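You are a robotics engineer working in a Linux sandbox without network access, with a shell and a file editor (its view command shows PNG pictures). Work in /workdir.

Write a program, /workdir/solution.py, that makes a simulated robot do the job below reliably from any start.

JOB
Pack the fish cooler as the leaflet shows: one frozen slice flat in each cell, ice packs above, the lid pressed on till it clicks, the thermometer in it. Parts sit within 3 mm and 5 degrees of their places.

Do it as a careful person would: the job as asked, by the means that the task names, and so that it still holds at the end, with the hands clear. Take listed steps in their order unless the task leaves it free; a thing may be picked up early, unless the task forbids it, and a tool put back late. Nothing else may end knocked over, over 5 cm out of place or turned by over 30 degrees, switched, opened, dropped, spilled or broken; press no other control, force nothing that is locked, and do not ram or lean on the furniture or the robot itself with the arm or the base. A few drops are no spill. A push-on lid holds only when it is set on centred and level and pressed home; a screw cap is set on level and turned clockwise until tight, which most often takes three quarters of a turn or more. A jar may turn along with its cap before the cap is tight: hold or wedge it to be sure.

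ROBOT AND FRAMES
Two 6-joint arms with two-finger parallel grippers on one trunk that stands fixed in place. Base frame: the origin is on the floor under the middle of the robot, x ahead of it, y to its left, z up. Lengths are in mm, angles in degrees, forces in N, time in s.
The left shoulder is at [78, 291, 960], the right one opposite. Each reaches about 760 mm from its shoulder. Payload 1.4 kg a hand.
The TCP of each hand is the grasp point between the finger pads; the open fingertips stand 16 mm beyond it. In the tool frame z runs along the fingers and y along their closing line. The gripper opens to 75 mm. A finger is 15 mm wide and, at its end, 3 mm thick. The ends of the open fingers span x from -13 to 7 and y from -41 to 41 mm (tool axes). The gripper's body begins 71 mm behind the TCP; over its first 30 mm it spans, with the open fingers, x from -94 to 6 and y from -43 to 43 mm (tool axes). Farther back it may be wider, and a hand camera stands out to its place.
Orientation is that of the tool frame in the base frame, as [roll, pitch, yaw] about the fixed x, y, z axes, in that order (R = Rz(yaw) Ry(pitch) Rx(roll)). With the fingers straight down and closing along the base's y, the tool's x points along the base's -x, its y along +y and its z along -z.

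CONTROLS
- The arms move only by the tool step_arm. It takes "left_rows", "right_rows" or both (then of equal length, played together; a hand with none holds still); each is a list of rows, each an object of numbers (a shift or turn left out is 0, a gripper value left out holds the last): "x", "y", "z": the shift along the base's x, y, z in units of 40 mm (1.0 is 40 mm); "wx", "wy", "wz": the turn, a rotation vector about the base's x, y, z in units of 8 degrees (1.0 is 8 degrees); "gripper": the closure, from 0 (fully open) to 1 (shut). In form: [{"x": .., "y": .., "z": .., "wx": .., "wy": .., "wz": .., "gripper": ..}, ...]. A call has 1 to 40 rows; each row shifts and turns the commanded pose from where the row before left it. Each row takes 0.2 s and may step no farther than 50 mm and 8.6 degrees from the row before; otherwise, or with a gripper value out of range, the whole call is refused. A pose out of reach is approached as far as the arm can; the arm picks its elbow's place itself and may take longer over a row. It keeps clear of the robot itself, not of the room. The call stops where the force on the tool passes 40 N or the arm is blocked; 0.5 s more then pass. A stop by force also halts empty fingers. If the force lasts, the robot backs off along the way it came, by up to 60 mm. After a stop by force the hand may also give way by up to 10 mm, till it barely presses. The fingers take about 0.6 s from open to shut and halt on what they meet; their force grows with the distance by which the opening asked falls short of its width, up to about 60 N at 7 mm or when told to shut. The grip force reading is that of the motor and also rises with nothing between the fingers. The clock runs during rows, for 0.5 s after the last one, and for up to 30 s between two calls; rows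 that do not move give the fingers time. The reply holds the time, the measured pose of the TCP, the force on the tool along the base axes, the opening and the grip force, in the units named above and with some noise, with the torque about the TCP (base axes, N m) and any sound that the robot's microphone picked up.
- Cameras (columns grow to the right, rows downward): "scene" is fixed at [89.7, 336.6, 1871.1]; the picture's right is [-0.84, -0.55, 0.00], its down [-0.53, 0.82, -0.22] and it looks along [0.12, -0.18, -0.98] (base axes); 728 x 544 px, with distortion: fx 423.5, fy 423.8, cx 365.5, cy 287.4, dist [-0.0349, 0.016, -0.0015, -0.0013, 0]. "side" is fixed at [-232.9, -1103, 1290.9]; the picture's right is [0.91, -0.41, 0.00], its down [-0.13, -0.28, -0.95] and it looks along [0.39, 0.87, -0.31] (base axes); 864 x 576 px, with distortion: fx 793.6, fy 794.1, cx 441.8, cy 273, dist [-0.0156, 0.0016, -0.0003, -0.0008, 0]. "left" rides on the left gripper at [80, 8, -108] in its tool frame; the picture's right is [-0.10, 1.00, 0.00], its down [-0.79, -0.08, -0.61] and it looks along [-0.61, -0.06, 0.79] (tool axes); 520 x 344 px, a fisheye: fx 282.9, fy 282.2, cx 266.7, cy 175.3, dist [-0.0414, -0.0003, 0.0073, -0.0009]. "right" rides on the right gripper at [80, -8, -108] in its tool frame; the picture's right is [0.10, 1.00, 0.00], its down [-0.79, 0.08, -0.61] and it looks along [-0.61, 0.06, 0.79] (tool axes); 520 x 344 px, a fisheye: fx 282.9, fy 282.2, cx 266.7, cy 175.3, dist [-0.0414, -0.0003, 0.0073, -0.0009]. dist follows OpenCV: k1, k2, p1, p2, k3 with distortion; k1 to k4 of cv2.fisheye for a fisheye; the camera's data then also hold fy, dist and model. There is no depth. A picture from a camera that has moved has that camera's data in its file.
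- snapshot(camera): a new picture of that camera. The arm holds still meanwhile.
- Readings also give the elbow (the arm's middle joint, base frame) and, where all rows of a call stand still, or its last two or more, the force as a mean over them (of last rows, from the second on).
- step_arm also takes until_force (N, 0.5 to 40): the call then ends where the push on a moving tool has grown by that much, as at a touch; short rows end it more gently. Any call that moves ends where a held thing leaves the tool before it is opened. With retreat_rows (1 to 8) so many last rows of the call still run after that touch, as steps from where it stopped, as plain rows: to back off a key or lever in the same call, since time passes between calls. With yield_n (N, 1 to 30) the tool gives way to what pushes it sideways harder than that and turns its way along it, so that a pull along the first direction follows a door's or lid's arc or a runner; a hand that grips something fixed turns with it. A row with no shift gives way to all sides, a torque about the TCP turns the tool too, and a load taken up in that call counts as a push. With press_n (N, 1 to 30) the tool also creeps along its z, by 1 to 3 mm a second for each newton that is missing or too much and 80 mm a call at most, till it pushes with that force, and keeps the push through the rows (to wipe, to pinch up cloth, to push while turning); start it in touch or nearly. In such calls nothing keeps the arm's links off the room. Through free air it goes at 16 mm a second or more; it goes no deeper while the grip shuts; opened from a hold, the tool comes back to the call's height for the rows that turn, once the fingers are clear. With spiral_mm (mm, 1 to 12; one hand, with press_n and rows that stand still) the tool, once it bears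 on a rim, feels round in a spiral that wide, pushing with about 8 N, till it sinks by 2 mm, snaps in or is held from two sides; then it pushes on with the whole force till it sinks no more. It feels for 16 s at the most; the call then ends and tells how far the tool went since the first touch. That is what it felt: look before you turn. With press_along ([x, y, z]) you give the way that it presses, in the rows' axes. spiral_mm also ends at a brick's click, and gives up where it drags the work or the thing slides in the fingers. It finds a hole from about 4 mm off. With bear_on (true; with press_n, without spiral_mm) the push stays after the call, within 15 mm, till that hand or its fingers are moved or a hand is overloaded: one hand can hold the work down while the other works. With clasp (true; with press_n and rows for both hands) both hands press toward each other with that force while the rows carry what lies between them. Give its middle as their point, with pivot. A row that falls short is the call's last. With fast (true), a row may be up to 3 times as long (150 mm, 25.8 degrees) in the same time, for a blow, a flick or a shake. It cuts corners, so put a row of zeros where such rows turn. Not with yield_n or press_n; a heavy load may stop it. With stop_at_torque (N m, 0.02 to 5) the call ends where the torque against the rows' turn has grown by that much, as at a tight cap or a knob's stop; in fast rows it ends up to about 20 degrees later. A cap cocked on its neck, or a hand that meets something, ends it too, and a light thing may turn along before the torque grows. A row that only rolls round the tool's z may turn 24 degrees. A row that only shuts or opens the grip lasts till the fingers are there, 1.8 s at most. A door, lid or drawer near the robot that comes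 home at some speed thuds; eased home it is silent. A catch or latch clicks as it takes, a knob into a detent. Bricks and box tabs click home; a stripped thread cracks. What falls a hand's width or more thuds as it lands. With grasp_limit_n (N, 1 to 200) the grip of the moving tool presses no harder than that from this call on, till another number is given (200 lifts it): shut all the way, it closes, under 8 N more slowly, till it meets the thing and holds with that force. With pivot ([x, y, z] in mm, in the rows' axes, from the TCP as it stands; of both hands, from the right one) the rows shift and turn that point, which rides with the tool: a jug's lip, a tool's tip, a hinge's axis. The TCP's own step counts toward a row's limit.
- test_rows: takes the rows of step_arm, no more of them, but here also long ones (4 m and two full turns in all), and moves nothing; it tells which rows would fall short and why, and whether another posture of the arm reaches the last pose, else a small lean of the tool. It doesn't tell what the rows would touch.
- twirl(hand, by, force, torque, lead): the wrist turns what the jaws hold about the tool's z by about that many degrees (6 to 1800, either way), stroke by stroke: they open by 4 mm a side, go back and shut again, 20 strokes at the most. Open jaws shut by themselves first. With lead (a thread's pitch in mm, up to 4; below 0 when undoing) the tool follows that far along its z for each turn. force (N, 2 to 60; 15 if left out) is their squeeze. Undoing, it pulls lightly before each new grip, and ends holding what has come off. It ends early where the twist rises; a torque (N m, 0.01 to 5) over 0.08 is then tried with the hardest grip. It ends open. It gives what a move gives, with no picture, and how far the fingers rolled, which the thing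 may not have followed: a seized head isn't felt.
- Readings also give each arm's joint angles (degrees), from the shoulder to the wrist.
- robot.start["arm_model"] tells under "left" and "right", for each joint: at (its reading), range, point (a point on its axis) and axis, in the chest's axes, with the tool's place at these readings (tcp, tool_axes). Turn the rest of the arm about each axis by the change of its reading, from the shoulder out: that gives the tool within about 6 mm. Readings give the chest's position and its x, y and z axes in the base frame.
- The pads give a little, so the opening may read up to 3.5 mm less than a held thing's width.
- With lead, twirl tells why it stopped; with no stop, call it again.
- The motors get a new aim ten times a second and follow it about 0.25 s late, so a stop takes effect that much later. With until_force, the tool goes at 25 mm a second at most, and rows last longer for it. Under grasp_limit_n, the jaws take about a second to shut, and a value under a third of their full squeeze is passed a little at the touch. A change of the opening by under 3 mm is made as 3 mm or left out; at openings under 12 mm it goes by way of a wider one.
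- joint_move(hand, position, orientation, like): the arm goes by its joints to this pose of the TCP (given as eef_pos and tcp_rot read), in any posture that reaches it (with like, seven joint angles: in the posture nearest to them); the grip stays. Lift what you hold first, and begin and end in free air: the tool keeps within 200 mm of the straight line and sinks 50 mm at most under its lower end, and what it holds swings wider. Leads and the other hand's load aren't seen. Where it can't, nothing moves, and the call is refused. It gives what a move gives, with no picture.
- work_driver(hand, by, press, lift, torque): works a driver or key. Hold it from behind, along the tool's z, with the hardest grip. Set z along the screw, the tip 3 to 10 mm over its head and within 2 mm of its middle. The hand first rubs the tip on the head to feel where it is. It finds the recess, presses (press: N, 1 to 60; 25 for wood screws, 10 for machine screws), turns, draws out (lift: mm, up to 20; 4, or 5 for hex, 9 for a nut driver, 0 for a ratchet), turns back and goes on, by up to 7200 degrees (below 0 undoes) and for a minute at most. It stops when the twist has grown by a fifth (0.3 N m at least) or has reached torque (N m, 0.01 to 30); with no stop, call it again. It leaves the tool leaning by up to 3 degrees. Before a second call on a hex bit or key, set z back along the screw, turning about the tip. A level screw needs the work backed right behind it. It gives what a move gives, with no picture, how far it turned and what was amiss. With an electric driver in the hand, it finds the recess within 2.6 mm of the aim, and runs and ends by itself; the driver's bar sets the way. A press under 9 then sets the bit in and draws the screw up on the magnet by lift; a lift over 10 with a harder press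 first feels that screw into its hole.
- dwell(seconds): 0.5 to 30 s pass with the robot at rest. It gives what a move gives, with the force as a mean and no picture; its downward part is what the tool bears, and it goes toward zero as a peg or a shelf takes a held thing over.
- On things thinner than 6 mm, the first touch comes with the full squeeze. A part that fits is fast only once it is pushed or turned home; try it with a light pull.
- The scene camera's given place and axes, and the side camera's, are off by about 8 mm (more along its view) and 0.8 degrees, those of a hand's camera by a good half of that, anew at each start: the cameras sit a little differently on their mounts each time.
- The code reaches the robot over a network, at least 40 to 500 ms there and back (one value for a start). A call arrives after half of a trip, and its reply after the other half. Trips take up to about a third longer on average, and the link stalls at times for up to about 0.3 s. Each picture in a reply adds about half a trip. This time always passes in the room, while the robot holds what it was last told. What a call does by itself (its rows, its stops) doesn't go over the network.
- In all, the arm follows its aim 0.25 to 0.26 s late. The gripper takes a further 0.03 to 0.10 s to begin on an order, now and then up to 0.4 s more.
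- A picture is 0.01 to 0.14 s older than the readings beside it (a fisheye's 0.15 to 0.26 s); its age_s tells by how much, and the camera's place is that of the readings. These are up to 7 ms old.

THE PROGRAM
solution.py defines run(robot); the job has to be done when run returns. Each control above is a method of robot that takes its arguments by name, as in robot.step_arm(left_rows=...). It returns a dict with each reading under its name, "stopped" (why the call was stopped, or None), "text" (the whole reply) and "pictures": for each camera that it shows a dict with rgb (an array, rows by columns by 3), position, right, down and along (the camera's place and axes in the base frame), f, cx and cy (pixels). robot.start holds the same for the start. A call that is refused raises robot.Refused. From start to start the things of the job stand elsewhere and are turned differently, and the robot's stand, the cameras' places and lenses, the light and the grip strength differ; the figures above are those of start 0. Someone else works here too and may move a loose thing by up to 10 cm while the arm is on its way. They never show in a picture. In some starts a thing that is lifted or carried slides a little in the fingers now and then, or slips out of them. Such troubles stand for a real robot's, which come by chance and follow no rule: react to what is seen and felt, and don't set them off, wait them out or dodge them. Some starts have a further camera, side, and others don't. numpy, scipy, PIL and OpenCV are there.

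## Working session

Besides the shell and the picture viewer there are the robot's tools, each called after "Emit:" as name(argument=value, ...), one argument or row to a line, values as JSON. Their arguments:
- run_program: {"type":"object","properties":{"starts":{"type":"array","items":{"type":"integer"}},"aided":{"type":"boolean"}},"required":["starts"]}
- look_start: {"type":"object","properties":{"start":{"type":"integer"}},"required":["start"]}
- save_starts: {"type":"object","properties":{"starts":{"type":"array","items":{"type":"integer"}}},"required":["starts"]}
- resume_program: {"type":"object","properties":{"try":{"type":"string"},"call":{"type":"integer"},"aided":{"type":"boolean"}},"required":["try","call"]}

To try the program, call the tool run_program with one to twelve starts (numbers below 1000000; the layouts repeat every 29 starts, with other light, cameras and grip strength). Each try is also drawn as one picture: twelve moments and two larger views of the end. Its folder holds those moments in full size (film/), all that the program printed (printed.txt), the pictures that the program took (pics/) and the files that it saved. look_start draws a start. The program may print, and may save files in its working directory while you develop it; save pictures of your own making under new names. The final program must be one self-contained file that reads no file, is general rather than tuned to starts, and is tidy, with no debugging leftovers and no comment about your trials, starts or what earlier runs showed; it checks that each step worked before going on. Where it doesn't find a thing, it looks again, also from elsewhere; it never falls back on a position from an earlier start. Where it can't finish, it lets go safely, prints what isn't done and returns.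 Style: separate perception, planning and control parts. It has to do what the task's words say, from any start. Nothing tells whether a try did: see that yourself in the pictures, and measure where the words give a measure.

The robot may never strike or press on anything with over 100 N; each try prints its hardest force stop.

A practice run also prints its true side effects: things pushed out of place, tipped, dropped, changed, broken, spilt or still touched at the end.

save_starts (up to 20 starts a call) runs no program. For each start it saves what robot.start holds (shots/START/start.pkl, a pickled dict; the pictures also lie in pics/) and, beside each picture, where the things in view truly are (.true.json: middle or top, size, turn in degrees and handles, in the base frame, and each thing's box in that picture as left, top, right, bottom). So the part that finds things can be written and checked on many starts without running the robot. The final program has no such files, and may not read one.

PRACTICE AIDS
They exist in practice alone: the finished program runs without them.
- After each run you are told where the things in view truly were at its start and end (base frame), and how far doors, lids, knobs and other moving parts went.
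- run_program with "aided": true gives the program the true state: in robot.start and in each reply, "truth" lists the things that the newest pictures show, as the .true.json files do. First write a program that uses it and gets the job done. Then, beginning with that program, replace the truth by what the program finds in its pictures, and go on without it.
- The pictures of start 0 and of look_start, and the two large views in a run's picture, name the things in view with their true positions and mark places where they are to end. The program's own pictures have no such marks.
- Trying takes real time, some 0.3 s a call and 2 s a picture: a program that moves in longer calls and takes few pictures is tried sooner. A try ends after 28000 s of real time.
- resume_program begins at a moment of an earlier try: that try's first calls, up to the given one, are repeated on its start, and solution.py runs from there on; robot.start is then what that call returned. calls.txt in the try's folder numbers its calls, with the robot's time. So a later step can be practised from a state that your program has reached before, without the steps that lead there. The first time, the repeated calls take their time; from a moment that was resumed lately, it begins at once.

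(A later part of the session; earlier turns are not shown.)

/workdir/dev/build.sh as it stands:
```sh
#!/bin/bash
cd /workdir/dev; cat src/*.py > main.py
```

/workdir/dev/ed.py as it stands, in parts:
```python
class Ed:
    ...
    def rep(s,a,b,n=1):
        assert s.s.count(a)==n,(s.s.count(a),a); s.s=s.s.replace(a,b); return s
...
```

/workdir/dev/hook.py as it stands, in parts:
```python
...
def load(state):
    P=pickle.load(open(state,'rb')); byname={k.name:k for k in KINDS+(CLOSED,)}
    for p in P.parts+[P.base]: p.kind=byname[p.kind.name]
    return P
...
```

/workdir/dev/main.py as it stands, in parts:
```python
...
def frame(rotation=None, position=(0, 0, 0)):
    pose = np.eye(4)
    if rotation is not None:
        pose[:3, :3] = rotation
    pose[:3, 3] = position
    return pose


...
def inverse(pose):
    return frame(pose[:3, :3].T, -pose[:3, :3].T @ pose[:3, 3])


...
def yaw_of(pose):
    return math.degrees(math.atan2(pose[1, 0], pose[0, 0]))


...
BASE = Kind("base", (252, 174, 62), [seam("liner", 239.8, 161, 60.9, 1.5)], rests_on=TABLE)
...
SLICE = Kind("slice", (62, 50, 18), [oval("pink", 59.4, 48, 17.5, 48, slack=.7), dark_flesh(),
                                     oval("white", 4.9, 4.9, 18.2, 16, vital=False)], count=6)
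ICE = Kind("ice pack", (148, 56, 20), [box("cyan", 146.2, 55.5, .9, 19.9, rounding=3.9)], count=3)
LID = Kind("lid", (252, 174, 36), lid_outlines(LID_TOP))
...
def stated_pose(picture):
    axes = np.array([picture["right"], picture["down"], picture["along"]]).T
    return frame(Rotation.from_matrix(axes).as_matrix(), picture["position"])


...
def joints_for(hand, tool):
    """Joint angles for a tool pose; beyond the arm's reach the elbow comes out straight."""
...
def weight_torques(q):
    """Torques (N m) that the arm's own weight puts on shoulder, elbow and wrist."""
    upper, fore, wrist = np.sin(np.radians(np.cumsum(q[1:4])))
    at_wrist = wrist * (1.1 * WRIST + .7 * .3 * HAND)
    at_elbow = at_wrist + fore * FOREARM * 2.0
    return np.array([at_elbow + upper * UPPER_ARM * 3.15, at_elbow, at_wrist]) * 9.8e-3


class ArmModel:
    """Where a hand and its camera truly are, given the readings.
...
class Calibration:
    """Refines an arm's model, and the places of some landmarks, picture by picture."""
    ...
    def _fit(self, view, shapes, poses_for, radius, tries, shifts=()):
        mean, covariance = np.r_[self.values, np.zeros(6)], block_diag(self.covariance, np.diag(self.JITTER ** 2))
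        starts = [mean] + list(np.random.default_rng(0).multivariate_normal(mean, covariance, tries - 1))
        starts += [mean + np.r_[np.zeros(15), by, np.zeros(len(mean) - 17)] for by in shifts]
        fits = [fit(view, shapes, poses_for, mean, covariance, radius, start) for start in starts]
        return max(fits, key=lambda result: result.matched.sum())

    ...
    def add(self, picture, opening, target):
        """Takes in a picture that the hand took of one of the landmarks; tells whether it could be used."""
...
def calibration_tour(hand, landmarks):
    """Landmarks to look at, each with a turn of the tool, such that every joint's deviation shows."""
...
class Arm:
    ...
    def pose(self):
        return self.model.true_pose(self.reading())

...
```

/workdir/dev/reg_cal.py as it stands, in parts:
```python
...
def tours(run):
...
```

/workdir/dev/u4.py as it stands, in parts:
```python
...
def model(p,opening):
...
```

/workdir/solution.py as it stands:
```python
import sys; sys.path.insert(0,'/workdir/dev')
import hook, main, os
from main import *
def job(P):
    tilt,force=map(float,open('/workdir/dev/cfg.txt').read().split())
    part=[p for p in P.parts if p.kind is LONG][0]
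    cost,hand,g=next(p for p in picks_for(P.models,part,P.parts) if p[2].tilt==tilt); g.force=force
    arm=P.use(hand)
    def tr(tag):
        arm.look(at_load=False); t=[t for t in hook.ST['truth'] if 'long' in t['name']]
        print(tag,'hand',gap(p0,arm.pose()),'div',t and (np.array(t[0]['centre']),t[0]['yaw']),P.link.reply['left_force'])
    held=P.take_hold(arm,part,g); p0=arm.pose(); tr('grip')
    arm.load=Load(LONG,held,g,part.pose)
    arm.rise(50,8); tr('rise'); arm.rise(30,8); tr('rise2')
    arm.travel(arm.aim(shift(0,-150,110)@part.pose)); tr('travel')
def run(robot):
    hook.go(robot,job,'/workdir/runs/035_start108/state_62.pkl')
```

```bash
cd /workdir/dev; cat src/c_kin.py; cat hook.py; cat /tmp/sol_dev.py
```

```text
# ======================================================================================================
# Planning
# ======================================================================================================

SIDES = {"left": 1, "right": -1}
DOWN = turn("y", 180)
UPPER_ARM, FOREARM, WRIST, HAND, TCP_OFFSET = 264.0, 252.2, 73.8, 166.6, 44.0
# Azimuth, shoulder, elbow bend, wrist pitch, wrist lean and roll, a little inside their stops.
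JOINT_RANGE = np.array([(-140, 140), (-80, 110), (14, 156), (-70, 98), (-80, 80), (-113, 113)])


def forward(hand, q):
    return (shift(60, 300 * SIDES[hand], 960) @ turn("z", q[0]) @ shift(20) @ turn("y", q[1]) @ shift(z=UPPER_ARM)
            @ turn("y", q[2]) @ shift(z=FOREARM) @ turn("y", q[3]) @ shift(z=WRIST)
            @ turn("x", q[4]) @ turn("z", q[5]) @ shift(TCP_OFFSET, 0, HAND))


def joints_for(hand, tool):
    """Joint angles for a tool pose; beyond the arm's reach the elbow comes out straight."""
    x, y, z = tool[:3, 3] - TCP_OFFSET * tool[:3, 0] - HAND * tool[:3, 2] - (60, 300 * SIDES[hand], 960)
    azimuth = math.atan2(y, x)
    axes = turn("z", -math.degrees(azimuth)) @ tool
    pitch = math.atan2(axes[0, 2], axes[2, 2]) % (2 * math.pi)
    out, up = math.hypot(x, y) - 20 - WRIST * math.sin(pitch), z - WRIST * math.cos(pitch)
    bend = math.acos(max(-1, min(1, (out ** 2 + up ** 2 - UPPER_ARM ** 2 - FOREARM ** 2) / (2 * UPPER_ARM * FOREARM))))
    shoulder = math.atan2(out, up) - math.atan2(FOREARM * math.sin(bend), UPPER_ARM + FOREARM * math.cos(bend))
    return np.degrees([azimuth, shoulder, bend, pitch - shoulder - bend,
                       -math.asin(max(-1, min(1, axes[1, 2]))), math.atan2(axes[1, 0], axes[1, 1])])


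def weight_torques(q):
    """Torques (N m) that the arm's own weight puts on shoulder, elbow and wrist."""
    upper, fore, wrist = np.sin(np.radians(np.cumsum(q[1:4])))
    at_wrist = wrist * (1.1 * WRIST + .7 * .3 * HAND)
    at_elbow = at_wrist + fore * FOREARM * 2.0
    return np.array([at_elbow + upper * UPPER_ARM * 3.15, at_elbow, at_wrist]) * 9.8e-3


class ArmModel:
    """Where a hand and its camera truly are, given the readings.

    Its values: six joint offsets, three joints' sag per N m, the camera's seat, and the hand's shift at a
    place in the middle of the arm's range.
    """
    SPREAD = np.array([1.5, 2.5, 2.5, 3, 2, 3.5, .08, .08, .15, 4, 4, 4, .45, .45, .45, 14, 14, 4])

    def __init__(self, hand, stated_mount):
        self.hand = hand
        self.stated_mount = stated_mount
        self._middle = shift(420, 300 * SIDES[hand], 800) @ DOWN
        self.values = np.r_[np.zeros(6), .14, .15, .3, np.zeros(9)]
        self.offset = self._offset(self.values)
        self.setbacks = Counter()

    def mount(self, values=None):
        return self.stated_mount @ twist((self.values if values is None else values)[9:15])

    @staticmethod
    def _deflection(q, values):
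        return values[:6] + np.r_[0, values[6:9] * weight_torques(q), 0, 0]

    def _deflected(self, reading, values):
        q = joints_for(self.hand, reading)
        return forward(self.hand, q + self._deflection(q, values))

    def _offset(self, values):
        return values[15:18] + self._middle[:3, 3] - self._deflected(self._middle, values)[:3, 3]

    def adopt(self, values):
        self.values, self.offset = values, self._offset(values)

    def true_pose(self, reading, values=None):
        if values is None:
            return shift(*self.offset) @ self._deflected(reading, self.values)
        return shift(*self._offset(values)) @ self._deflected(reading, values)

    def _joints(self, tool):
        true = joints_for(self.hand, shift(*-self.offset) @ tool)
        first = true - self._deflection(true, self.values)
        return true, true - self._deflection(first, self.values)

    def reading_for(self, tool):
        return forward(self.hand, self._joints(tool)[1])

    def room(self, tool):
        """Degrees left to the nearest joint stop at this pose, and mm left to the trunk."""
        true, read = self._joints(tool)
        leeway = min((read - JOINT_RANGE[:, 0]).min(), (JOINT_RANGE[:, 1] - read).min(), true[2] - JOINT_RANGE[2, 0])
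        return leeway, trunk_clearance(forward(self.hand, read)) if leeway > 0 else 0.0


# Balls (middle and radius, in the tool frame) that hold the camera, the gripper's body and the fingers.
HAND_BALLS = np.array([(80, 0, -112, 30), (-60, 0, -80, 70)] + [
    (x, side * y, z, radius) for side in (-1, 1)
    for x, y, z, radius in ((0, 40, 16, 17), (0, 50, -55, 18), (-20, 30, -40, 38), (-30, 60, -125, 34))], float)


def trunk_clearance(tool):
    """How far the hand keeps off the shoulders and off the platform that they stand on."""
    x, y, z = apply(tool, HAND_BALLS[:, :3]).T
    platform = np.linalg.norm(np.maximum([x - 165, abs(y) - 425, z - 850], 0), axis=0)
    return float(np.min(np.minimum(platform, np.hypot(x - 60, abs(y) - 300) - 72) - HAND_BALLS[:, 3]))


def nearest_allowed(hand, tool):
    """The pose, pushed off the trunk and brought within the joints' range."""
    for _ in range(6):
        tool = shift(max(0.0, 4 - trunk_clearance(tool))) @ tool
    return forward(hand, np.clip(joints_for(hand, tool), *JOINT_RANGE.T))


class Calibration:
    """Refines an arm's model, and the places of some landmarks, picture by picture."""
    JITTER = np.array([.5, .5, .5, .15, .15, .15])

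    def __init__(self, model, landmarks):
        self.model, self.landmarks = model, landmarks
        self.size = len(model.values)
        self.values = np.r_[model.values, np.zeros(3 * len(landmarks))]
        spreads = [(2.5, 2.5, 12 if part.kind is SLICE else 2) for part in landmarks]
        self.covariance = np.diag(np.r_[model.SPREAD, np.ravel(spreads)] ** 2)
        self.pictures = 0

    def landmark(self, index, values=None):
        x, y, yaw = (self.values if values is None else values)[self.size + 3 * index:][:3]
        return self.landmarks[index].pose @ level(x, y, 0, yaw)

    def _fit(self, view, shapes, poses_for, radius, tries, shifts=()):
        mean, covariance = np.r_[self.values, np.zeros(6)], block_diag(self.covariance, np.diag(self.JITTER ** 2))
        starts = [mean] + list(np.random.default_rng(0).multivariate_normal(mean, covariance, tries - 1))
        starts += [mean + np.r_[np.zeros(15), by, np.zeros(len(mean) - 17)] for by in shifts]
        fits = [fit(view, shapes, poses_for, mean, covariance, radius, start) for start in starts]
        return max(fits, key=lambda result: result.matched.sum())

    def _likely_shifts(self, view, target):
        """Shifts of the hand that would put one of the parts that the picture shows on the target."""
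        x, y = target.pose[:2, 3]
        found = detect(view, target.kind, (x - 75, x + 75, y - 75, y + 75), 3, target.pose[2, 3], 3)
        return [(x, y) - pose[:2, 3] for _, pose in found]

    def _keep(self, result):
        self.values, self.covariance = result.values[:-6], result.covariance[:-6, :-6]
        self.model.adopt(self.values[:self.size])

    def add_fingers(self, picture, opening):
        def poses_for(values):
            return [inverse(self.model.mount(values)) @ twist(values[-6:])]
        result = self._fit(View(picture), [[finger_outline(opening)]], poses_for, 12, 4)
        if result.holds(least_matched=.5) and result.surprise < 6:
            self._keep(result)

    def add(self, picture, opening, target):
        """Takes in a picture that the hand took of one of the landmarks; tells whether it could be used."""
        self.add_fingers(picture, opening)
        reading = stated_pose(picture) @ inverse(self.model.stated_mount)

        def camera(values):
            return self.model.true_pose(reading, values) @ twist(values[-6:]) @ self.model.mount(values)

        view = View(picture, camera(np.r_[self.values, np.zeros(6)]))
        view.cover_hand(self.model.mount(), opening)
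        chosen = [i for i, part in enumerate(self.landmarks)
                  if view.is_clear(view.pixels(apply(self.landmark(i), part.kind.outlines[0].top))).mean() > .3]
        shifts = self._likely_shifts(view, target) if self.pictures == 0 else ()
        for final in (False, True):
            if not chosen:
                return False

            def poses_for(values):
                seen_from = inverse(camera(values))
                return [seen_from @ self.landmark(i, values) for i in chosen]

            shapes = [self.landmarks[i].kind.outlines for i in chosen]
            result = self._fit(view, shapes, poses_for, 14, (16, 6, 6, 3)[min(self.pictures, 3)], shifts)
            sound = [i for n, i in enumerate(chosen) if result.holds(n, .25)]
            if final or sound == chosen:
                break
            chosen = sound
        if sound != chosen or result.matched.sum() < 70 or result.surprise > 9:
            return False
        self._keep(result)
        self.pictures += 1
        return True


def calibration_tour(hand, landmarks):
    """Landmarks to look at, each with a turn of the tool, such that every joint's deviation shows."""
    shoulder = shift(60, 300 * SIDES[hand])
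    base, lid, ice, slices = (sorted((part for part in landmarks if part.kind is kind),
                                     key=lambda part: apart(part.pose, shoulder)) for kind in (BASE, LID, ICE, SLICE))
    if hand == "left":
        tour = [(base, 0, 12), (base, 10, 32), (base, -60, 5), (base, 40, 0), (slices, 30, 15), (slices, 0, 30),
                (lid, -20, 15), (lid, 70, 0), (base, 95, 5), (base, 0, 5)]
    else:
        tour = [(ice[1:], 0, 15), (ice, 0, 32), (ice, 60, 5), (slices[1:], -60, 5), (slices[2:], 0, 0),
                (slices[::-1], -30, 20), (base, -40, 25), (base, 0, 30)]
    for targets, roll, tilt in tour:
        for target in targets[:1]:
            x, y = target.pose[:2, 3] - shoulder[:2, 3]
            yield target, tool_at(*target.pose[:2, 3], 860, math.degrees(math.atan2(y, x)) + roll, tilt)


"""Development wrapper: logs calls, fits and overlays; the program itself is main.py."""
import sys, pickle, time, traceback, os, functools, shutil
import main
from main import *
np.set_printoptions(precision=1,suppress=True,linewidth=220)
LOG=None; ST=dict(n=-1,calls=0,view=None,truth=None,img=None,t=0,tag='',depth=0); MOT=[]
class Abort(BaseException): pass
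def log(*a): print(f"[{ST['calls']}/{ST['t']:.0f}s]",*a,file=LOG,flush=True)
def p4(T): return '(%.1f %.1f %.1f y%.1f l%.1f)'%(*T[:3,3],yaw_of(T),lean_of(T))
def truths(kind):
    out=[]
    for t in ST['truth'] or []:
        if kind.name in t['name']:
            out.append(level(t['centre'][0],t['centre'][1],t['centre'][2]-kind.size[2]/2,t['yaw']+(90 if kind in(SLICE,ICE) else 0)))
    return out
def flush():
    if ST['img'] is not None:
        cv2.putText(ST['img'],f"{ST['n']} {ST['tag']}",(5,22),0,.7,(0,255,0),2); cv2.imwrite(f"o/{ST['n']:03d}.jpg",ST['img'])
def wrap(owner,name,after=None,before=None):
    f=getattr(owner,name)
    @functools.wraps(f)
    def g(*a,**k):
        if before: before(*a,**k)
        r=f(*a,**k)
        if after: after(r,*a,**k)
        return r
    setattr(owner,name,g)
def install():
    global LOG
    LOG=open('log.txt','w'); os.makedirs('o',exist_ok=True); os.makedirs('raw',exist_ok=True); shutil.copy(main.__file__,'main_copy.py')
    def snapshot(self,camera):
        flush(); r=self.robot.snapshot(camera=camera); ST['calls']+=1; ST['n']+=1; ST['truth']=r.get('truth'); p=r['pictures'][camera]
        ST['img']=cv2.resize(p['rgb'][...,::-1].copy(),None,fx=1.5,fy=1.5,interpolation=cv2.INTER_CUBIC); ST['rgb']=p['rgb']
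        ST['tag']=[f.name for f in traceback.extract_stack() if f.filename.endswith(('main.py','solution.py')) and f.name not in('look','g','look_at','sight_cooler')][-1]
        arm=ST['packer'].arms.get(camera)
        pickle.dump(dict(pic=p,truth=ST['truth'],model=arm and arm.model,load=arm and arm.load and (arm.load.kind.name,arm.load.pose),base=ST['packer'].base and ST['packer'].base.pose,reply={k:v for k,v in self.reply.items() if k not in('pictures','truth','arm_model')}),open(f"raw/{ST['n']:03d}.pkl",'wb'))
        log('PIC',ST['n'],camera,ST['tag']); return p
    Link.snapshot=snapshot
    def stepped(r,self,hand,rows,**k):
        ST['calls']+=1; q=self.reply; ST['t']=q['time_s']; arm=ST['packer'].arms[hand]
        MOT.append(dict(hand=hand,cmd=arm.command.copy(),read=arm.reading(),true=arm.pose(),F=q[hand+'_force'],M=q[hand+'_ft_torque'],n=len(rows),call=ST['calls'],w=q[hand+'_grip_width'],who=[f.name for f in traceback.extract_stack() if f.name not in('g','nudge','_play','stepped')][-1]))
        extra=[l for l in q['text'].split('\n') if not l.startswith(('left','right','time_s','chest'))]
        extra=[l for l in extra if any(w in l.lower() for w in('sound','click','thud','stop','heard','short','reach'))]
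        if r or extra: log('   !!',r,extra)
    wrap(Link,'step',stepped)
    def a_nudge(r,self,*a,**k):
        if 'press' in [f.name for f in traceback.extract_stack()]: log('      p',p4(self.pose()),'lag %.1f'%self.lag(),self.link.reply[self.hand+'_force'])
    wrap(Arm,'nudge',a_nudge)
    f0=main.fit
    def fit(view,shapes,poses_for,*a,**k):
        r=f0(view,shapes,poses_for,*a,**k); ST['fit']=r
        if ST['img'] is not None and view.rgb.shape[:2]==ST['rgb'].shape[:2] and view.fisheye and np.array_equal(view.rgb[::40,::40],ST['rgb'][::40,::40]) and r.matched.sum()>.5*r.in_view.sum():
            for sh,T in zip(shapes,poses_for(r.values)):
                for ol in sh:
                    u=view.project(apply(T,ol.seen_from(inverse(T)[:3,3])[0]))
                    for x,c in zip(u,view.is_clear(u)):
                        if c: cv2.circle(ST['img'],tuple(np.round(((x+.5)*1.5-.5)*16).astype(int)),12,(0,255,0),-1,cv2.LINE_AA,4)
        return r
    main.fit=fit
    def fs():
        r=ST['fit']; return f"m{r.matched[0]:.0f}/{r.in_view[0]:.0f}/{r.total[0]:.0f} s{r.surprise:.1f}"
    def a_refit(r,view,kind,guess,*a,**k):
        log('   refit',kind.name,fs(),'NONE' if r is None else p4(r)+' d'+str(untwist(inverse(guess)@r)))
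    wrap(main,'refit',a_refit)
    wrap(main,'held_pose',lambda r,view,kind,tool,guess: log('   load',fs(),'NONE' if r is None else untwist(inverse(guess)@r)))
    def a_seat(r,view,kind,base,seat,guess):
        tb,tp=truths(BASE),truths(kind); o=''
        if tb and tp:
            S=aligned(tb[0],base.pose)@seat; t=min(tp,key=lambda t:apart(t,S)); o='truth '+str(untwist(inverse(S)@aligned(t,S))[[0,1,2,5]])
        log('  SEAT',kind.name,seat[:2,3],None if r is None else untwist(r),o)
    wrap(main,'seat_offset',a_seat)
    wrap(Calibration,'add',lambda r,self,*a: log('   cal',r,f"{ST['fit'].matched.sum():.0f}/{ST['fit'].in_view.sum():.0f} s{ST['fit'].surprise:.1f}"))
    wrap(Packer,'calibrate',lambda r,self,h: log('CAL',h,self.models[h].values*np.r_[[1]*6,[10]*3,[1]*9]))
    wrap(Packer,'find_parts',lambda r,self: log('PARTS',' '.join(p.kind.name[:3]+str(np.r_[p.pose[:2,3],yaw_of(p.pose)].round().astype(int)) for p in [self.base]+self.parts)))
    mv=lambda m,*a,**k: log('MOVE',None if m is None else f'{m.part.kind.name} {m.hand} tilt {m.grasp.tilt} cost {m.cost:.1f} {p4(m.part.pose)} -> {p4(m.goal)} seat {m.seat}')
    wrap(main,'next_move',mv); wrap(main,'cooler_move',mv)
    def b_calls(*a,**k): ST['c0']=ST['calls']
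    wrap(Arm,'drag',lambda r,self,c: log('   drag',ST['calls']-ST['c0'],'want',gap(ST['p0'],c@ST['p0'])[[0,1,5]],'got',gap(ST['p0'],self.pose())[[0,1,2,5]]),lambda self,c: ST.update(c0=ST['calls'],p0=self.pose()))
    for nm in ('settle','lower'):
        wrap(Arm,nm,lambda r,self,t,*a,nm=nm,**k: log('  ',nm,ST['calls']-ST['c0'],self.error(t),'lag %.1f'%self.lag(),self.link.reply[self.hand+'_force'] if nm!='settle' else ''),b_calls)
    wrap(Arm,'grip',lambda r,self,o,f=None: log('   grip %.0f'%o,'->',self.opening(),self.link.reply[self.hand+'_finger_force']))
    wrap(Arm,'press',lambda r,self,d: log('   PRESS',d,'clicks',self.link.clicks,p4(ST['p0']),'->',p4(self.pose())),lambda self,d: ST.update(p0=self.pose()))
    def a_ends(r,*a):
        if r is None or abs(r)>.5: log("   ends",r)
    wrap(main,'ends_offset',a_ends)
    wrap(Packer,'slide',before=lambda self,st,i: log('SLIDE',st.kind.name,i))
    def init(self,*a):
        Exception.__init__(self,*a); log('SETBACK',*a); ST['sb']=ST.get('sb',0)+1
        if ST['sb']>ST.get('max_sb',8): raise Abort()
    Setback.__init__=init
    def save(self,*a,**k):
        link=self.link; robot,reply=link.robot,link.reply; link.robot=None
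        pickle.dump(self,open(f"state_{ST['calls']}.pkl",'wb')); link.robot=robot; log('STATE',ST['calls'],a[0].kind.name if a else '')
    for nm in ('advance','slide_cooler'):
        if hasattr(Packer,nm): wrap(Packer,nm,before=save)
def load(state):
    P=pickle.load(open(state,'rb')); byname={k.name:k for k in KINDS+(CLOSED,)}
    for p in P.parts+[P.base]: p.kind=byname[p.kind.name]
    return P
def go(robot,job,state=None):
    install(); t0=time.process_time()
    if state:
        P=load(state); P.link.robot=robot; ST['calls']=int(state.split('_')[-1][:-4])
    else: P=Packer(robot)
    ST['packer']=P
    try: job(P)
    except Abort: print('ABORTED after too many setbacks')
    except Exception: log(traceback.format_exc()); print(traceback.format_exc()[-400:])
    flush(); pickle.dump(MOT,open('mot.pkl','wb')); log('END cpu %.0f'%(time.process_time()-t0))
import sys; sys.path.insert(0,'/workdir/dev')
import hook
from main import *
def run(robot):
    hook.ST['max_sb']=7
    hook.go(robot,lambda P:print('LEFT',[s.kind.name for s in P.pack()]))
```

```bash
cd /workdir/dev; grep -E "cal |CAL|SETBACK" ../runs/035_start105/log.txt | cut -c1-150 | head -50; cat reg_cal.py; cat ed.py
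```

```text
[8/27s]    cal True 194/431 s6.0
[10/35s]    cal False 18/458 s2.3
[12/40s]    cal False 98/326 s5.1
[14/47s]    cal True 474/476 s7.5
[16/51s]    cal False 538/569 s10.8
[18/55s]    cal False 73/590 s2.0
[20/58s]    cal False 340/345 s9.6
[22/62s]    cal False 36/294 s0.4
[22/62s] SETBACK the right hand does not see the parts where the fixed camera does
[30/89s]    cal True 515/524 s2.2
[32/97s]    cal True 401/451 s5.4
[34/102s]    cal True 451/459 s8.7
[36/108s]    cal True 497/506 s3.7
[38/112s]    cal True 570/585 s4.1
[40/115s]    cal True 577/599 s7.6
[42/117s]    cal True 689/692 s6.8
[42/117s] CAL right [ 0.1  0.4  0.5 -2.7  1.5  0.5 -1.3  0.6 -0.9  4.7  2.   5.5 -0.1 -0.1 -0.1 -2.4 14.9 -4.6]
[45/127s]    cal True 711/711 s2.4
[47/133s]    cal True 538/545 s3.7
[49/138s]    cal True 253/266 s2.1
[51/143s]    cal True 263/268 s1.7
[53/146s]    cal True 545/566 s5.1
[55/150s]    cal True 596/607 s3.0
[57/156s]    cal True 193/193 s3.6
[59/160s]    cal True 82/82 s2.2
[61/165s]    cal True 134/155 s2.2
[63/169s]    cal True 612/618 s4.1
[63/169s] CAL left [-0.4 -2.   0.1  1.5 -0.3  1.1  0.8  1.1  4.1 -2.4 -3.3 -4.7  0.1  0.2 -0.   3.5 16.5 -1.5]
"""replays calibrations: python3 reg_cal.py [run hand first last]"""
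from reg_div import *
NAMES={k.name[:3]:k for k in KINDS}
def tours(run):
    out=[]; parts=None; cur=None
    for l in open(run+'/log.txt'):
        if 'PARTS' in l: parts=[Part(NAMES[n],level(*map(float,v.split()[:2]),NAMES[n].rests_on,float(v.split()[2]))) for n,v in re.findall(r'(\w{3})\[([^\]]*)\]',l.split('PARTS')[1])]; cur=None
        m=re.search(r'PIC (\d+) (\w+) calibrate',l)
        if m:
            if cur is None or cur[0]!=m[2]: cur=(m[2],[],parts); out.append(cur)
            cur[1].append(int(m[1]))
    return out
def job(run):
    res=[]
    for hand,ns,parts in tours(run):
        D=[pickle.load(open(f'{run}/raw/{n:03d}.pkl','rb')) for n in ns]
        L=[p for p in parts if p.kind in(BASE,LID,ICE,SLICE)]
        C=Calibration(ArmModel(hand,D[0]['model'].stated_mount),L); fits=[]; f=C._fit
        C._fit=lambda *a,**k:(fits.append(f(*a,**k)),fits[-1])[1]
        target=next(calibration_tour(hand,L))[0]; o=[]
        for d in D:
            ok=C.add(d['pic'],d['reply'][hand+'_grip_width'],target); r=fits[-1]
            o.append(f"{'' if ok else 'X'}{r.matched.sum():.0f}/{r.in_view.sum():.0f}s{r.surprise:.1f}")
        if C.pictures>=4:
            for i,p in enumerate(L): p.pose=C.landmark(i)
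        res.append(f"{run[8:].replace('start','')} {hand[0]} {' '.join(o)} z{np.abs(C.model.values/C.model.SPREAD).max():.1f}")
    return '\n'.join(res)
if __name__=='__main__':
    with Pool(2) as p:
        for o in p.imap(job,[r for a in sys.argv[1:] for r in sorted(glob.glob('../runs/'+a))]): print(o)
class Ed:
    def __init__(s,p): s.p=p; s.s=open(p).read()
    def rep(s,a,b,n=1):
        assert s.s.count(a)==n,(s.s.count(a),a); s.s=s.s.replace(a,b); return s
    def between(s,a,b,new):
        i=s.s.index(a); j=s.s.index(b,i) if b else len(s.s); s.s=s.s[:i]+new+s.s[j:]; return s
    def __enter__(s): return s
    def __exit__(s,t,*a):
        if t is None: open(s.p,'w').write(s.s)
A,B,C,D,E='src/a_head.py','src/b_perc.py','src/c_kin.py','src/d_plan.py','src/e_ctrl.py'
```

```bash
cd /workdir/dev; cat ../runs/03[015]_start*/log.txt | grep -E " cal " | awk '{print $4, $5, $6}' | python3 -c "
import sys,collections
import numpy as np
T=[];F=[]
for l in sys.stdin:
    a,b,c=l.split(); m,v=map(float,b.split('/')); s=float(c[1:])
    (T if a=='True' else F).append((m,v,s))
T=np.array(T);print(len(T),np.percentile(T[:,2],[50,90,97,99,100]),np.percentile(T[:,0]/T[:,1],[0,1,5,50]))
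print(F)
"
```

```text
Traceback (most recent call last):
  File "<string>", line 6, in <module>
    a,b,c=l.split(); m,v=map(float,b.split('/')); s=float(c[1:])
    ^^^^^
ValueError: not enough values to unpack (expected 3, got 2)
```

```bash
cd /workdir/dev; export OMP_NUM_THREADS=1 OPENBLAS_NUM_THREADS=1; timeout 500 python3 reg_cal.py '035_start*' 2>&1 | cut -c1-200; nproc
```

```text
035_100 r 343/350s1.7 306/306s1.7 513/513s2.2 424/424s2.6 402/404s2.2 508/521s3.2 444/445s2.9 262/271s3.6 z1.8
035_100 l 696/696s2.5 646/683s3.3 167/167s1.9 440/443s3.1 516/516s5.4 491/492s5.6 164/164s5.1 84/88s1.2 201/211s1.9 547/547s2.8 z3.3
035_105 r 490/496s2.8 X327/355s9.4 X302/399s8.2 474/476s7.5 X539/570s10.8 X73/590s2.0 X332/345s9.4 X35/294s0.4 z3.2
035_105 r 516/525s2.3 401/451s5.3 451/459s8.9 497/507s4.1 570/584s4.1 576/599s7.9 688/692s6.9 z1.7
035_105 l 711/711s2.3 537/545s3.7 253/266s2.2 263/268s1.7 545/566s5.0 596/607s3.0 193/193s3.6 82/82s2.2 135/155s2.2 612/618s4.1 z2.7
035_108 r 580/604s2.5 458/464s3.7 438/445s3.2 428/429s2.8 507/521s2.4 600/636s3.6 z1.8
035_108 l 613/613s2.5 412/412s2.7 197/200s2.0 223/223s1.5 527/551s2.6 598/610s2.9 206/206s2.9 70/71s1.0 153/153s2.3 553/554s3.0 z2.1
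035_113 r 366/378s2.4 354/355s3.1 471/488s2.6 396/401s2.3 402/404s1.9 539/542s4.0 624/661s2.7 256/274s2.9 z1.7
035_113 l 652/656s1.8 515/544s2.1 221/221s2.2 243/262s2.2 495/525s3.4 599/599s3.5 226/238s4.1 86/88s2.1 147/147s1.8 546/580s2.1 z2.3
035_115 r 363/363s1.4 279/279s1.8 526/526s1.8 505/505s2.9 418/423s2.1 576/586s4.1 359/359s3.0 165/166s2.7 z1.7
035_115 l 695/710s2.1 693/728s2.1 228/230s1.8 562/572s2.8 562/570s5.3 575/577s4.1 86/88s4.9 88/88s2.2 194/207s2.0 636/661s1.8 z2.5
035_117 r 414/419s1.8 454/476s2.3 466/468s3.0 391/395s2.3 415/416s3.5 561/568s3.6 483/489s2.8 232/244s2.7 z1.4
035_117 l 785/785s2.5 579/579s3.1 360/360s1.1 390/403s3.5 575/576s5.7 576/584s4.7 87/88s1.9 84/88s1.1 264/269s1.3 799/799s2.8 z3.3
035_129 r 320/320s1.2 321/321s2.4 487/499s2.5 410/413s2.2 393/393s2.2 528/532s3.6 526/526s3.8 288/288s3.5 z1.6
035_129 l 694/696s1.8 702/726s2.0 168/168s1.8 460/465s2.4 484/487s6.5 505/509s5.6 176/178s5.8 84/88s2.3 195/200s1.9 510/511s3.6 z3.5
035_136 r 325/326s2.4 421/442s3.1 541/541s2.7 520/522s3.9 534/536s2.2 566/585s3.1 521/527s3.9 165/167s2.8 z2.0
035_136 l 700/708s2.5 534/537s2.2 409/409s1.7 353/353s1.7 523/523s4.3 520/520s4.5 82/88s1.5 88/88s1.7 154/154s2.8 721/725s2.0 z3.2
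1
```

```bash
cd /workdir/dev; export OMP_NUM_THREADS=1 OPENBLAS_NUM_THREADS=1; cat > z10.py <<'EOF'
from reg_cal import *
import main,inspect
np.set_printoptions(precision=1,suppress=True,linewidth=220)
run='../runs/035_start105'
for hand,ns,parts in tours(run)[:2]:
    D=[pickle.load(open(f'{run}/raw/{n:03d}.pkl','rb')) for n in ns]
    L=[p for p in parts if p.kind in(BASE,LID,ICE,SLICE)]
    print(' '.join(p.kind.name[:3]+str(np.r_[p.pose[:2,3],yaw_of(p.pose)].round()) for p in L))
    print([ (t['name'][:5],t['centre'][:2],t['yaw']) for t in D[0]['truth']])
    C=Calibration(ArmModel(hand,D[0]['model'].stated_mount),L); fits=[]; f=C._fit
    def g(*a,**k):
        r=f(*a,**k); fits.append(r); 
        r.s0=r.surprise
        if r.surprise<14 and len(a[1][0])>0 and a[1][0][0].colour!='dark': r.surprise=min(r.surprise,8.9)
        return r
    C._fit=g
    target=next(calibration_tour(hand,L))[0]
    for d in D:
        fits.clear(); ok=C.add(d['pic'],d['reply'][hand+'_grip_width'],target)
        print(ok,[f"{r.matched.sum():.0f}/{r.in_view.sum():.0f}s{r.s0:.1f}" for r in fits]); print('    ',C.model.values*np.r_[[1]*6,[10]*3,[1]*9],fits[-1].values[-6:])
    print(C.values[18:].reshape(-1,3).T)
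EOF
python3 z10.py 2>&1 | cut -c1-420
```

```text
bas[568. 246.  89.] lid[606. 554.  93.] ice[618. -62.   0.] ice[ 617. -154.   -1.] ice[619.  30.  -1.] sli[ 402. -153.    3.] sli[404.  31.   8.] sli[ 486. -154.   -4.] sli[486. -61.   5.] sli[487.  31.  -9.] sli[403. -61.  -6.]
[('blue ', [565.0, 230.0], -90.0), ('long ', [471.0, 529.0], -87.0), ('cross', [429.0, 572.0], -87.0), ('cross', [389.0, 570.0], -87.0), ('froze', [404.0, 16.0], -82.0), ('froze', [404.0, -76.0], -96.0), ('froze', [404.0, -168.0], -87.0), ('froze', [487.0, 16.0], -99.0), ('froze', [487.0, -76.0], -85.0), ('froze', [488.0, -168.0], 86.0), ('ice p', [617.0, 16.0], -90.0), ('ice p', [617.0, -76.0], -90.0), ('ice p', [61
True ['96/96s1.8', '490/496s2.8', '490/496s2.8']
     [-0.4 -3.1 -1.2 -2.6  1.6  0.3  0.7  1.4  3.   4.   2.2  5.2 -0.1  0.1 -0.1 10.6 16.6  3.7] [-0.  0. -0.  0.  0.  0.]
True ['96/96s0.4', '383/441s9.4', '327/355s9.4']
     [ 1.  -2.4  6.4 -4.7  2.3  1.7 -3.7  1.8  3.8  3.7  2.1  5.2 -0.1  0.2 -0.2 -4.  18.2 -7.9] [ 0.4 -0.4  0.3  0.2  0.5  0. ]
False ['88/96s0.2', '350/452s8.0', '186/279s4.8']
     [ 1.  -2.4  6.4 -4.7  2.3  1.7 -3.7  1.8  3.8  3.7  2.1  5.2 -0.1  0.2 -0.2 -4.1 18.2 -7.9] [ 0.3  0.4  0.4 -0.1  0.2  0.1]
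True ['81/96s0.4', '474/476s3.6']
     [-0.6 -0.5  4.8 -4.3  1.7  0.2 -4.1  1.8  3.5  4.   1.9  5.1 -0.2  0.1 -0.1 -7.4 20.6 -6.9] [ 0.2  0.1 -0.5  0.1  0.  -0. ]
True ['82/96s0.3', '548/567s10.5']
     [ -1.    0.5   4.6  -4.4   1.9  -0.   -4.1   0.6  -0.7   3.7   2.1   5.5  -0.1   0.3  -0.2 -11.1  20.2  -6.6] [ 2.4  0.4  2.5  0.1  0.6 -0.2]
False ['85/96s0.5', '50/585s2.0']
     [ -1.    0.4   4.6  -4.4   1.9  -0.   -4.1   0.6  -0.7   3.7   2.1   5.5  -0.1   0.3  -0.2 -11.1  20.2  -6.6] [ 0.3  0.2  0.4 -0.1  0.1  0.1]
True ['94/96s0.4', '690/691s13.4']
     [-0.2  1.5  3.  -3.8  1.5  0.4 -4.2  0.9  0.9  4.7  2.2  5.2 -0.1 -0.1 -0.1 -6.6 17.9 -8.2] [ 3.2  0.5  1.9  0.3  0.8 -0.3]
False ['90/96s0.6', '36/311s1.3']
     [-0.2  1.6  3.  -3.8  1.5  0.4 -4.2  0.9  0.9  4.7  2.2  5.2 -0.1 -0.1 -0.1 -6.7 17.9 -8.2] [ 0.3 -0.2 -0.1  0.1  0.1  0.1]
[[-1.2  1.4 -1.4 -1.5 -1.2  0.8  0.8 -0.3  0.4  0.7  0.7]
 [ 0.1 -1.3 -0.8 -0.4 -0.9  1.1 -0.2  0.9 -0.6 -0.4  0.5]
 [ 0.5 -0.6 -0.7  0.3  0.3 -0.6 -0.4 -0.8 -0.6 -0.3 -0.4]]
bas[568. 246.  89.] lid[606. 554.  93.] ice[618. -62.  -1.] ice[ 617. -154.   -1.] ice[619.  30.  -1.] sli[ 402. -153.    3.] sli[ 486. -154.   -4.] sli[403. -61.  -6.] sli[486. -61.   5.] sli[404.  31.   8.] sli[487.  31.  -9.]
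[('blue ', [565.0, 230.0], -90.0), ('long ', [471.0, 529.0], -87.0), ('cross', [429.0, 572.0], -87.0), ('cross', [389.0, 570.0], -87.0), ('froze', [404.0, 16.0], -82.0), ('froze', [404.0, -76.0], -96.0), ('froze', [404.0, -168.0], -87.0), ('froze', [487.0, 16.0], -99.0), ('froze', [487.0, -76.0], -85.0), ('froze', [488.0, -168.0], 86.0), ('ice p', [617.0, 16.0], -90.0), ('ice p', [617.0, -76.0], -90.0), ('ice p', [61
True ['92/96s1.8', '516/525s2.3', '516/525s2.3']
     [-0.2 -2.2 -1.4 -2.5  1.7  0.4  1.   1.4  3.   4.2  2.2  5.1 -0.1 -0.  -0.1  7.2 15.4  1.8] [-0.  0. -0.  0. -0.  0.]
True ['95/96s0.3', '401/451s5.3']
     [-0.2 -2.   1.9 -2.7  1.8  0.5 -1.5  1.6  3.6  4.1  2.2  5.3 -0.1  0.1 -0.1 -1.  17.9 -4.2] [ 0.2 -0.3  0.1  0.1  0.3  0. ]
True ['93/96s0.2', '451/459s8.9']
     [ 0.4 -0.3  1.6 -2.7  2.2  1.2 -1.7  0.3 -0.5  3.3  2.1  5.9 -0.1  0.5 -0.2 -1.9 14.8 -3.7] [ 1.   1.5  1.4 -0.4  0.3  0. ]
True ['89/96s0.8', '497/507s4.1']
     [ 0.1  0.9  1.1 -2.9  1.9  0.8 -2.1  0.1 -1.2  3.8  2.   5.8 -0.1  0.3 -0.2 -2.8 15.1 -4.1] [ 0.4  0.1 -0.4  0.1  0.1 -0. ]
True ['83/96s0.8', '570/584s4.1']
     [-0.1  0.3  1.3 -2.6  1.9  0.6 -1.8 -0.3 -2.1  3.7  2.1  5.7 -0.1  0.3 -0.2 -3.6 15.9 -4.4] [ 0.6  0.8  0.9  0.   0.2 -0.2]
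True ['86/96s0.7', '576/599s7.9']
     [ 0.4  0.4  0.7 -2.7  1.7  0.7 -1.5  0.6 -1.3  4.2  2.1  5.5 -0.1  0.1 -0.2 -1.1 14.8 -4.2] [ 1.8  0.1  1.6  0.1  0.5 -0.2]
True ['96/96s0.5', '688/692s6.9']
     [ 0.4  0.2  0.4 -2.4  1.5  0.6 -1.3  0.7 -0.8  4.6  2.1  5.4 -0.1 -0.1 -0.1 -0.2 14.7 -4.6] [ 1.4  0.2  1.9  0.2  0.4 -0.2]
[[-0.7  3.8 -0.7 -0.1 -1.2  1.9  1.2  1.1  1.1  0.4  0.6]
 [ 1.8  2.4 -0.2  0.2 -0.2 -0.7  0.2 -0.4 -1.1 -0.6 -0.7]
 [ 0.9 -0.   0.8  0.8  0.8 -0.1 -0.  -0.  -0.1  0.1  0.1]]
```

```bash
cd /workdir/dev; export OMP_NUM_THREADS=1 OPENBLAS_NUM_THREADS=1; cat > z11.py <<'EOF'
from reg_cal import *
np.set_printoptions(precision=1,suppress=True,linewidth=220)
for run in ['../runs/035_start105','../runs/035_start129']:
  for hand,ns,parts in tours(run)[:2]:
    print(run,hand)
    for n in ns:
        d=pickle.load(open(f'{run}/raw/{n:03d}.pkl','rb')); r=d['reply']
        R=frame(Rotation.from_euler('xyz',r[hand+'_tcp_rot'],degrees=True).as_matrix(),r[hand+'_eef_pos'])
        P=stated_pose(d['pic'])@inverse(d['model'].stated_mount)
        print(n,gap(R,P),d['pic'].get('age_s'),joints_for(hand,P),np.array(r[hand+'_joint angles']),weight_torques(joints_for(hand,P)))
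EOF
python3 z11.py 2>&1 | cut -c1-220
```

```text
../runs/035_start105 right
2 [-0.1 -0.5 -0.3 -0.1 -0.   0. ] 0.195 [23.4 62.6 16.3 83.1  0.5  0. ] [23.4 62.8  0.  29.6 69.6 90.4  0.1] [12.4  5.2  0.4]
3 [-1.3 -0.3 -1.2 -0.1  0.2 -0. ] 0.189 [12.1 38.9 70.3 45.9 -2.9 -2.7] [12.1 39.   0.  83.7 32.2 87.  -2.7] [10.3  5.1  0.5]
4 [ 0.6 -0.2  0.1  0.  -0.1  0. ] 0.21 [ 21.1  55.9  34.1  91.6  -5.4 -54. ] [ 21.2  55.8   0.   47.9  77.9  84.6 -54. ] [11.7  4.9 -0. ]
5 [-0.2 -0.1  0.1 -0.   0.   0. ] 0.197 [27.3 41.  60.  81.   2.1 51.5] [27.3 41.   0.  73.8 67.1 92.1 51.5] [10.2  4.8 -0. ]
6 [ 0.3 -0.4  0.1 -0.  -0.1  0. ] 0.194 [16.3 53.4 38.  92.2 -1.2 -3.2] [16.3 53.4  0.  51.9 78.4 88.7 -3.2] [11.4  4.9 -0.1]
7 [-0.3 -0.3  0.  -0.1 -0.1  0. ] 0.197 [37.7 55.2 35.1 76.1  7.9 27.5] [37.7 55.2  0.  48.8 62.3 97.9 27.5] [11.9  5.2  0.3]
8 [-0.1 -0.4 -0.4 -0.1 -0.  -0.1] 0.204 [45.4 51.8 23.2 89.4 13.3 34.9] [ 45.3  52.    0.   36.6  75.7 103.2  34.8] [11.5  5.1  0.3]
9 [-0.1 -0.7 -0.2 -0.  -0.1  0. ] 0.211 [45.4 56.3 19.8 77.9 -2.  -1.7] [45.4 56.7  0.  32.7 64.5 87.9 -1.6] [12.1  5.3  0.5]
../runs/035_start105 right
12 [-0.7 -0.4 -1.1 -0.2  0.2 -0. ] 0.209 [23.3 60.8 20.1 81.   0.3  0.2] [23.2 60.9  0.  33.4 67.4 90.3  0.2] [12.3  5.2  0.4]
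13 [-0.3 -0.5 -0.1 -0.1 -0.1 -0.1] 0.19 [12.  38.7 69.5 45.5 -2.7 -2.7] [12.1 38.8  0.  83.1 31.9 87.2 -2.6] [10.3  5.2  0.5]
14 [ 0.4 -0.5 -0.1 -0.1 -0.1 -0. ] 0.22 [ 23.1  59.9  25.   95.1  -5.4 -51.9] [ 23.1  59.9   0.   38.7  81.4  84.6 -51.9] [12.   4.9  0. ]
15 [ 0.3 -0.2 -0.  -0.   0.   0. ] 0.204 [27.3 40.7 58.7 80.3  1.5 51.2] [27.3 40.6  0.  72.6 66.5 91.5 51.3] [10.2  4.9  0. ]
16 [-0.  -0.2 -0.3 -0.   0.   0. ] 0.191 [16.3 53.  37.7 92.  -1.6 -3.3] [16.3 53.1  0.  51.4 78.3 88.3 -3.3] [11.4  4.9 -0.1]
17 [ 0.  -0.1 -0.2 -0.1 -0.  -0. ] 0.214 [37.1 54.6 35.  75.5  7.1 26.7] [37.1 54.6  0.  48.7 61.8 97.  26.7] [11.9  5.2  0.3]
18 [-0.  -0.4 -0.2 -0.1 -0.1 -0. ] 0.201 [43.9 52.6 24.7 85.8 12.8 33.3] [ 43.9  52.8   0.   38.1  72.2 102.8  33.3] [11.6  5.2  0.3]
../runs/035_start129 right
2 [-0.   0.6 -0.6  0.  -0.1  0. ] 0.201 [ 8.  34.2 70.1 58.   0.1  0.1] [ 8.  34.3  0.  83.7 44.5 90.1  0.1] [9.7 5.1 0.3]
3 [-0.1  0.1 -0.   0.  -0.  -0. ] 0.219 [ -3.8  13.1 105.8  28.7  -0.9  -2.1] [ -3.8  13.1   0.  119.5  15.   89.1  -2.1] [6.8 4.9 0.6]
4 [ 0.1  0.3 -0.1  0.1 -0.1  0. ] 0.211 [  0.4  48.3  45.8  81.8  -4.6 -57.7] [  0.4  48.4   0.   59.3  68.1  85.5 -57.7] [11.1  5.   0.1]
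5 [ 0.2  0.3 -0.1  0.  -0.   0.1] 0.221 [  8.3   5.4 109.2  62.3   3.   50.7] [  8.3   5.3   0.  123.   48.5  93.   50.7] [5.3 4.6 0.1]
6 [ 0.2  0.6  0.2  0.1 -0.   0. ] 0.198 [33.2 19.9 92.  67.6 -0.6 -0. ] [ 33.1  19.9   0.  105.8  53.9  89.4  -0.1] [7.4 4.6 0. ]
7 [ 0.1  0.2 -0.1  0.  -0.1 -0. ] 0.208 [27.2 17.3 93.2 52.1  9.2 28.2] [ 27.1  17.3   0.  106.9  38.3  99.3  28.2] [7.4 5.  0.3]
8 [-0.   0.3  0.1  0.   0.  -0. ] 0.203 [52.5 56.3 22.8 83.2 18.3 47.1] [ 52.4  56.3   0.   36.7  69.4 108.3  47. ] [12.   5.2  0.3]
9 [-0.2  0.2 -0.1  0.  -0.1 -0.1] 0.21 [42.5 10.7 87.2 51.9  0.3 -0.6] [ 42.5  10.8   0.  100.9  38.3  90.3  -0.6] [7.  5.5 0.6]
../runs/035_start129 left
10 [ 0.5 -0.7 -0.5  0.   0.   0. ] 0.197 [-34.5  27.8  64.1  73.8  -1.3  -5.8] [34.5 27.6  0.  78.1 60.  91.3  5.7] [9.  5.2 0.3]
11 [ 0.8 -0.7  0.3 -0.  -0.  -0.1] 0.18 [-38.2  15.8  94.   42.1  -7.8 -13.5] [ 38.2  15.6   0.  108.1  28.2  97.8  13.5] [7.4 5.2 0.5]
12 [-0.1 -1.4 -0.6  0.1  0.1 -0.1] 0.197 [-27.1  36.7  62.2  80.2   5.5  64.3] [ 26.9  36.5   0.   76.4  66.2  84.5 -64.5] [9.8 4.9 0. ]
13 [-0.3 -0.1 -0.2  0.  -0.  -0.1] 0.179 [-17.9  50.4  38.2  92.9   1.6 -26.1] [17.8 50.5  0.  51.8 79.3 88.3 26.1] [11.2  4.9 -0. ]
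14 [ 0.7 -0.6 -0.4  0.1  0.   0. ] 0.178 [-60.2  52.7  36.9  78.8  -5.9 -27.1] [60.2 52.3  0.  51.2 64.7 95.9 27.1] [11.7  5.2  0.2]
15 [ 0.6 -1.6 -0.  -0.   0.1 -0.1] 0.177 [-59.6  34.2  72.3  45.5   1.3   2.5] [59.5 33.8  0.  86.7 31.5 88.7 -2.5] [9.9 5.3 0.5]
16 [ 0.6 -0.3 -0.2  0.   0.  -0. ] 0.17 [14.8 36.8 65.3 64.7  6.4 22.2] [-14.8  36.7   0.   79.1  51.   83.5 -22.2] [10.   5.1  0.3]
17 [-1.4 -0.3  0.   0.2 -0.1 -0. ] 0.184 [ 17.4  44.4  53.5  83.3   1.4 -63.8] [-17.4  44.9   0.   66.5  70.   88.4  63.7] [10.6  4.9 -0. ]
18 [-0.8  0.2  0.1  0.1 -0.1 -0. ] 0.171 [-34.1  41.6  49.4  91.1  -3.4 -97.4] [34.  41.8  0.  62.8 77.4 93.2 97.3] [10.3  4.9 -0. ]
19 [ 0.2 -0.7 -0.3  0.  -0.  -0. ] 0.171 [-38.5  47.9  44.1  85.1   0.2  -7.1] [38.5 47.7  0.  58.2 71.3 89.8  7.1] [11.   5.   0.1]
```

```bash
cd /workdir/dev; export OMP_NUM_THREADS=1 OPENBLAS_NUM_THREADS=1; cp -r src src_037; python3 - <<'EOF'
from ed import *
with Ed(C) as e:
    e.rep('''    def _fit(self, view, shapes, poses_for, radius, tries, shifts=()):
        mean, covariance = np.r_[self.values, np.zeros(6)], block_diag(self.covariance, np.diag(self.JITTER ** 2))
''','''    def _fit(self, view, shapes, poses_for, radius, tries, shifts=(), jitter=1):
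        mean = np.r_[self.values, np.zeros(6)]
        covariance = block_diag(self.covariance, np.diag((jitter * self.JITTER) ** 2))
''')
    e.rep('''            result = self._fit(view, shapes, poses_for, 14, (16, 6, 6, 3)[min(self.pictures, 3)], shifts)
''','''            result = self._fit(view, shapes, poses_for, 14, (16, 6, 6, 3)[min(self.pictures, 3)], shifts)
            if result.surprise > 6.5 or result.matched.sum() < .5 * result.in_view.sum():
                result = self._fit(view, shapes, poses_for, 14, 12, shifts, jitter=5)
''')
EOF
./build.sh; timeout 560 python3 reg_cal.py '035_start105' '035_start129' 2>&1 | cut -c1-200
```

```text
035_105 r 490/496s2.8 329/357s5.6 433/451s4.5 475/477s5.9 546/567s3.1 548/575s4.6 691/692s4.2 312/313s4.7 z4.1
035_105 r 516/525s2.3 401/451s5.3 453/459s3.0 495/506s3.6 568/582s2.0 577/598s3.0 689/691s3.1 z2.6
035_105 l 711/711s2.0 538/545s3.6 254/267s2.2 263/268s1.7 545/566s5.1 594/605s3.0 193/193s3.6 82/82s2.2 134/155s2.2 612/618s4.1 z2.7
035_129 r 320/320s1.2 321/321s2.4 487/499s2.5 410/413s2.2 393/393s2.2 528/532s3.6 526/526s3.8 288/288s3.5 z1.6
035_129 l 694/696s1.8 702/726s2.0 168/168s1.8 460/465s2.4 484/487s6.5 505/509s5.6 176/178s5.8 84/88s2.3 195/200s1.9 510/511s3.6 z3.5
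```

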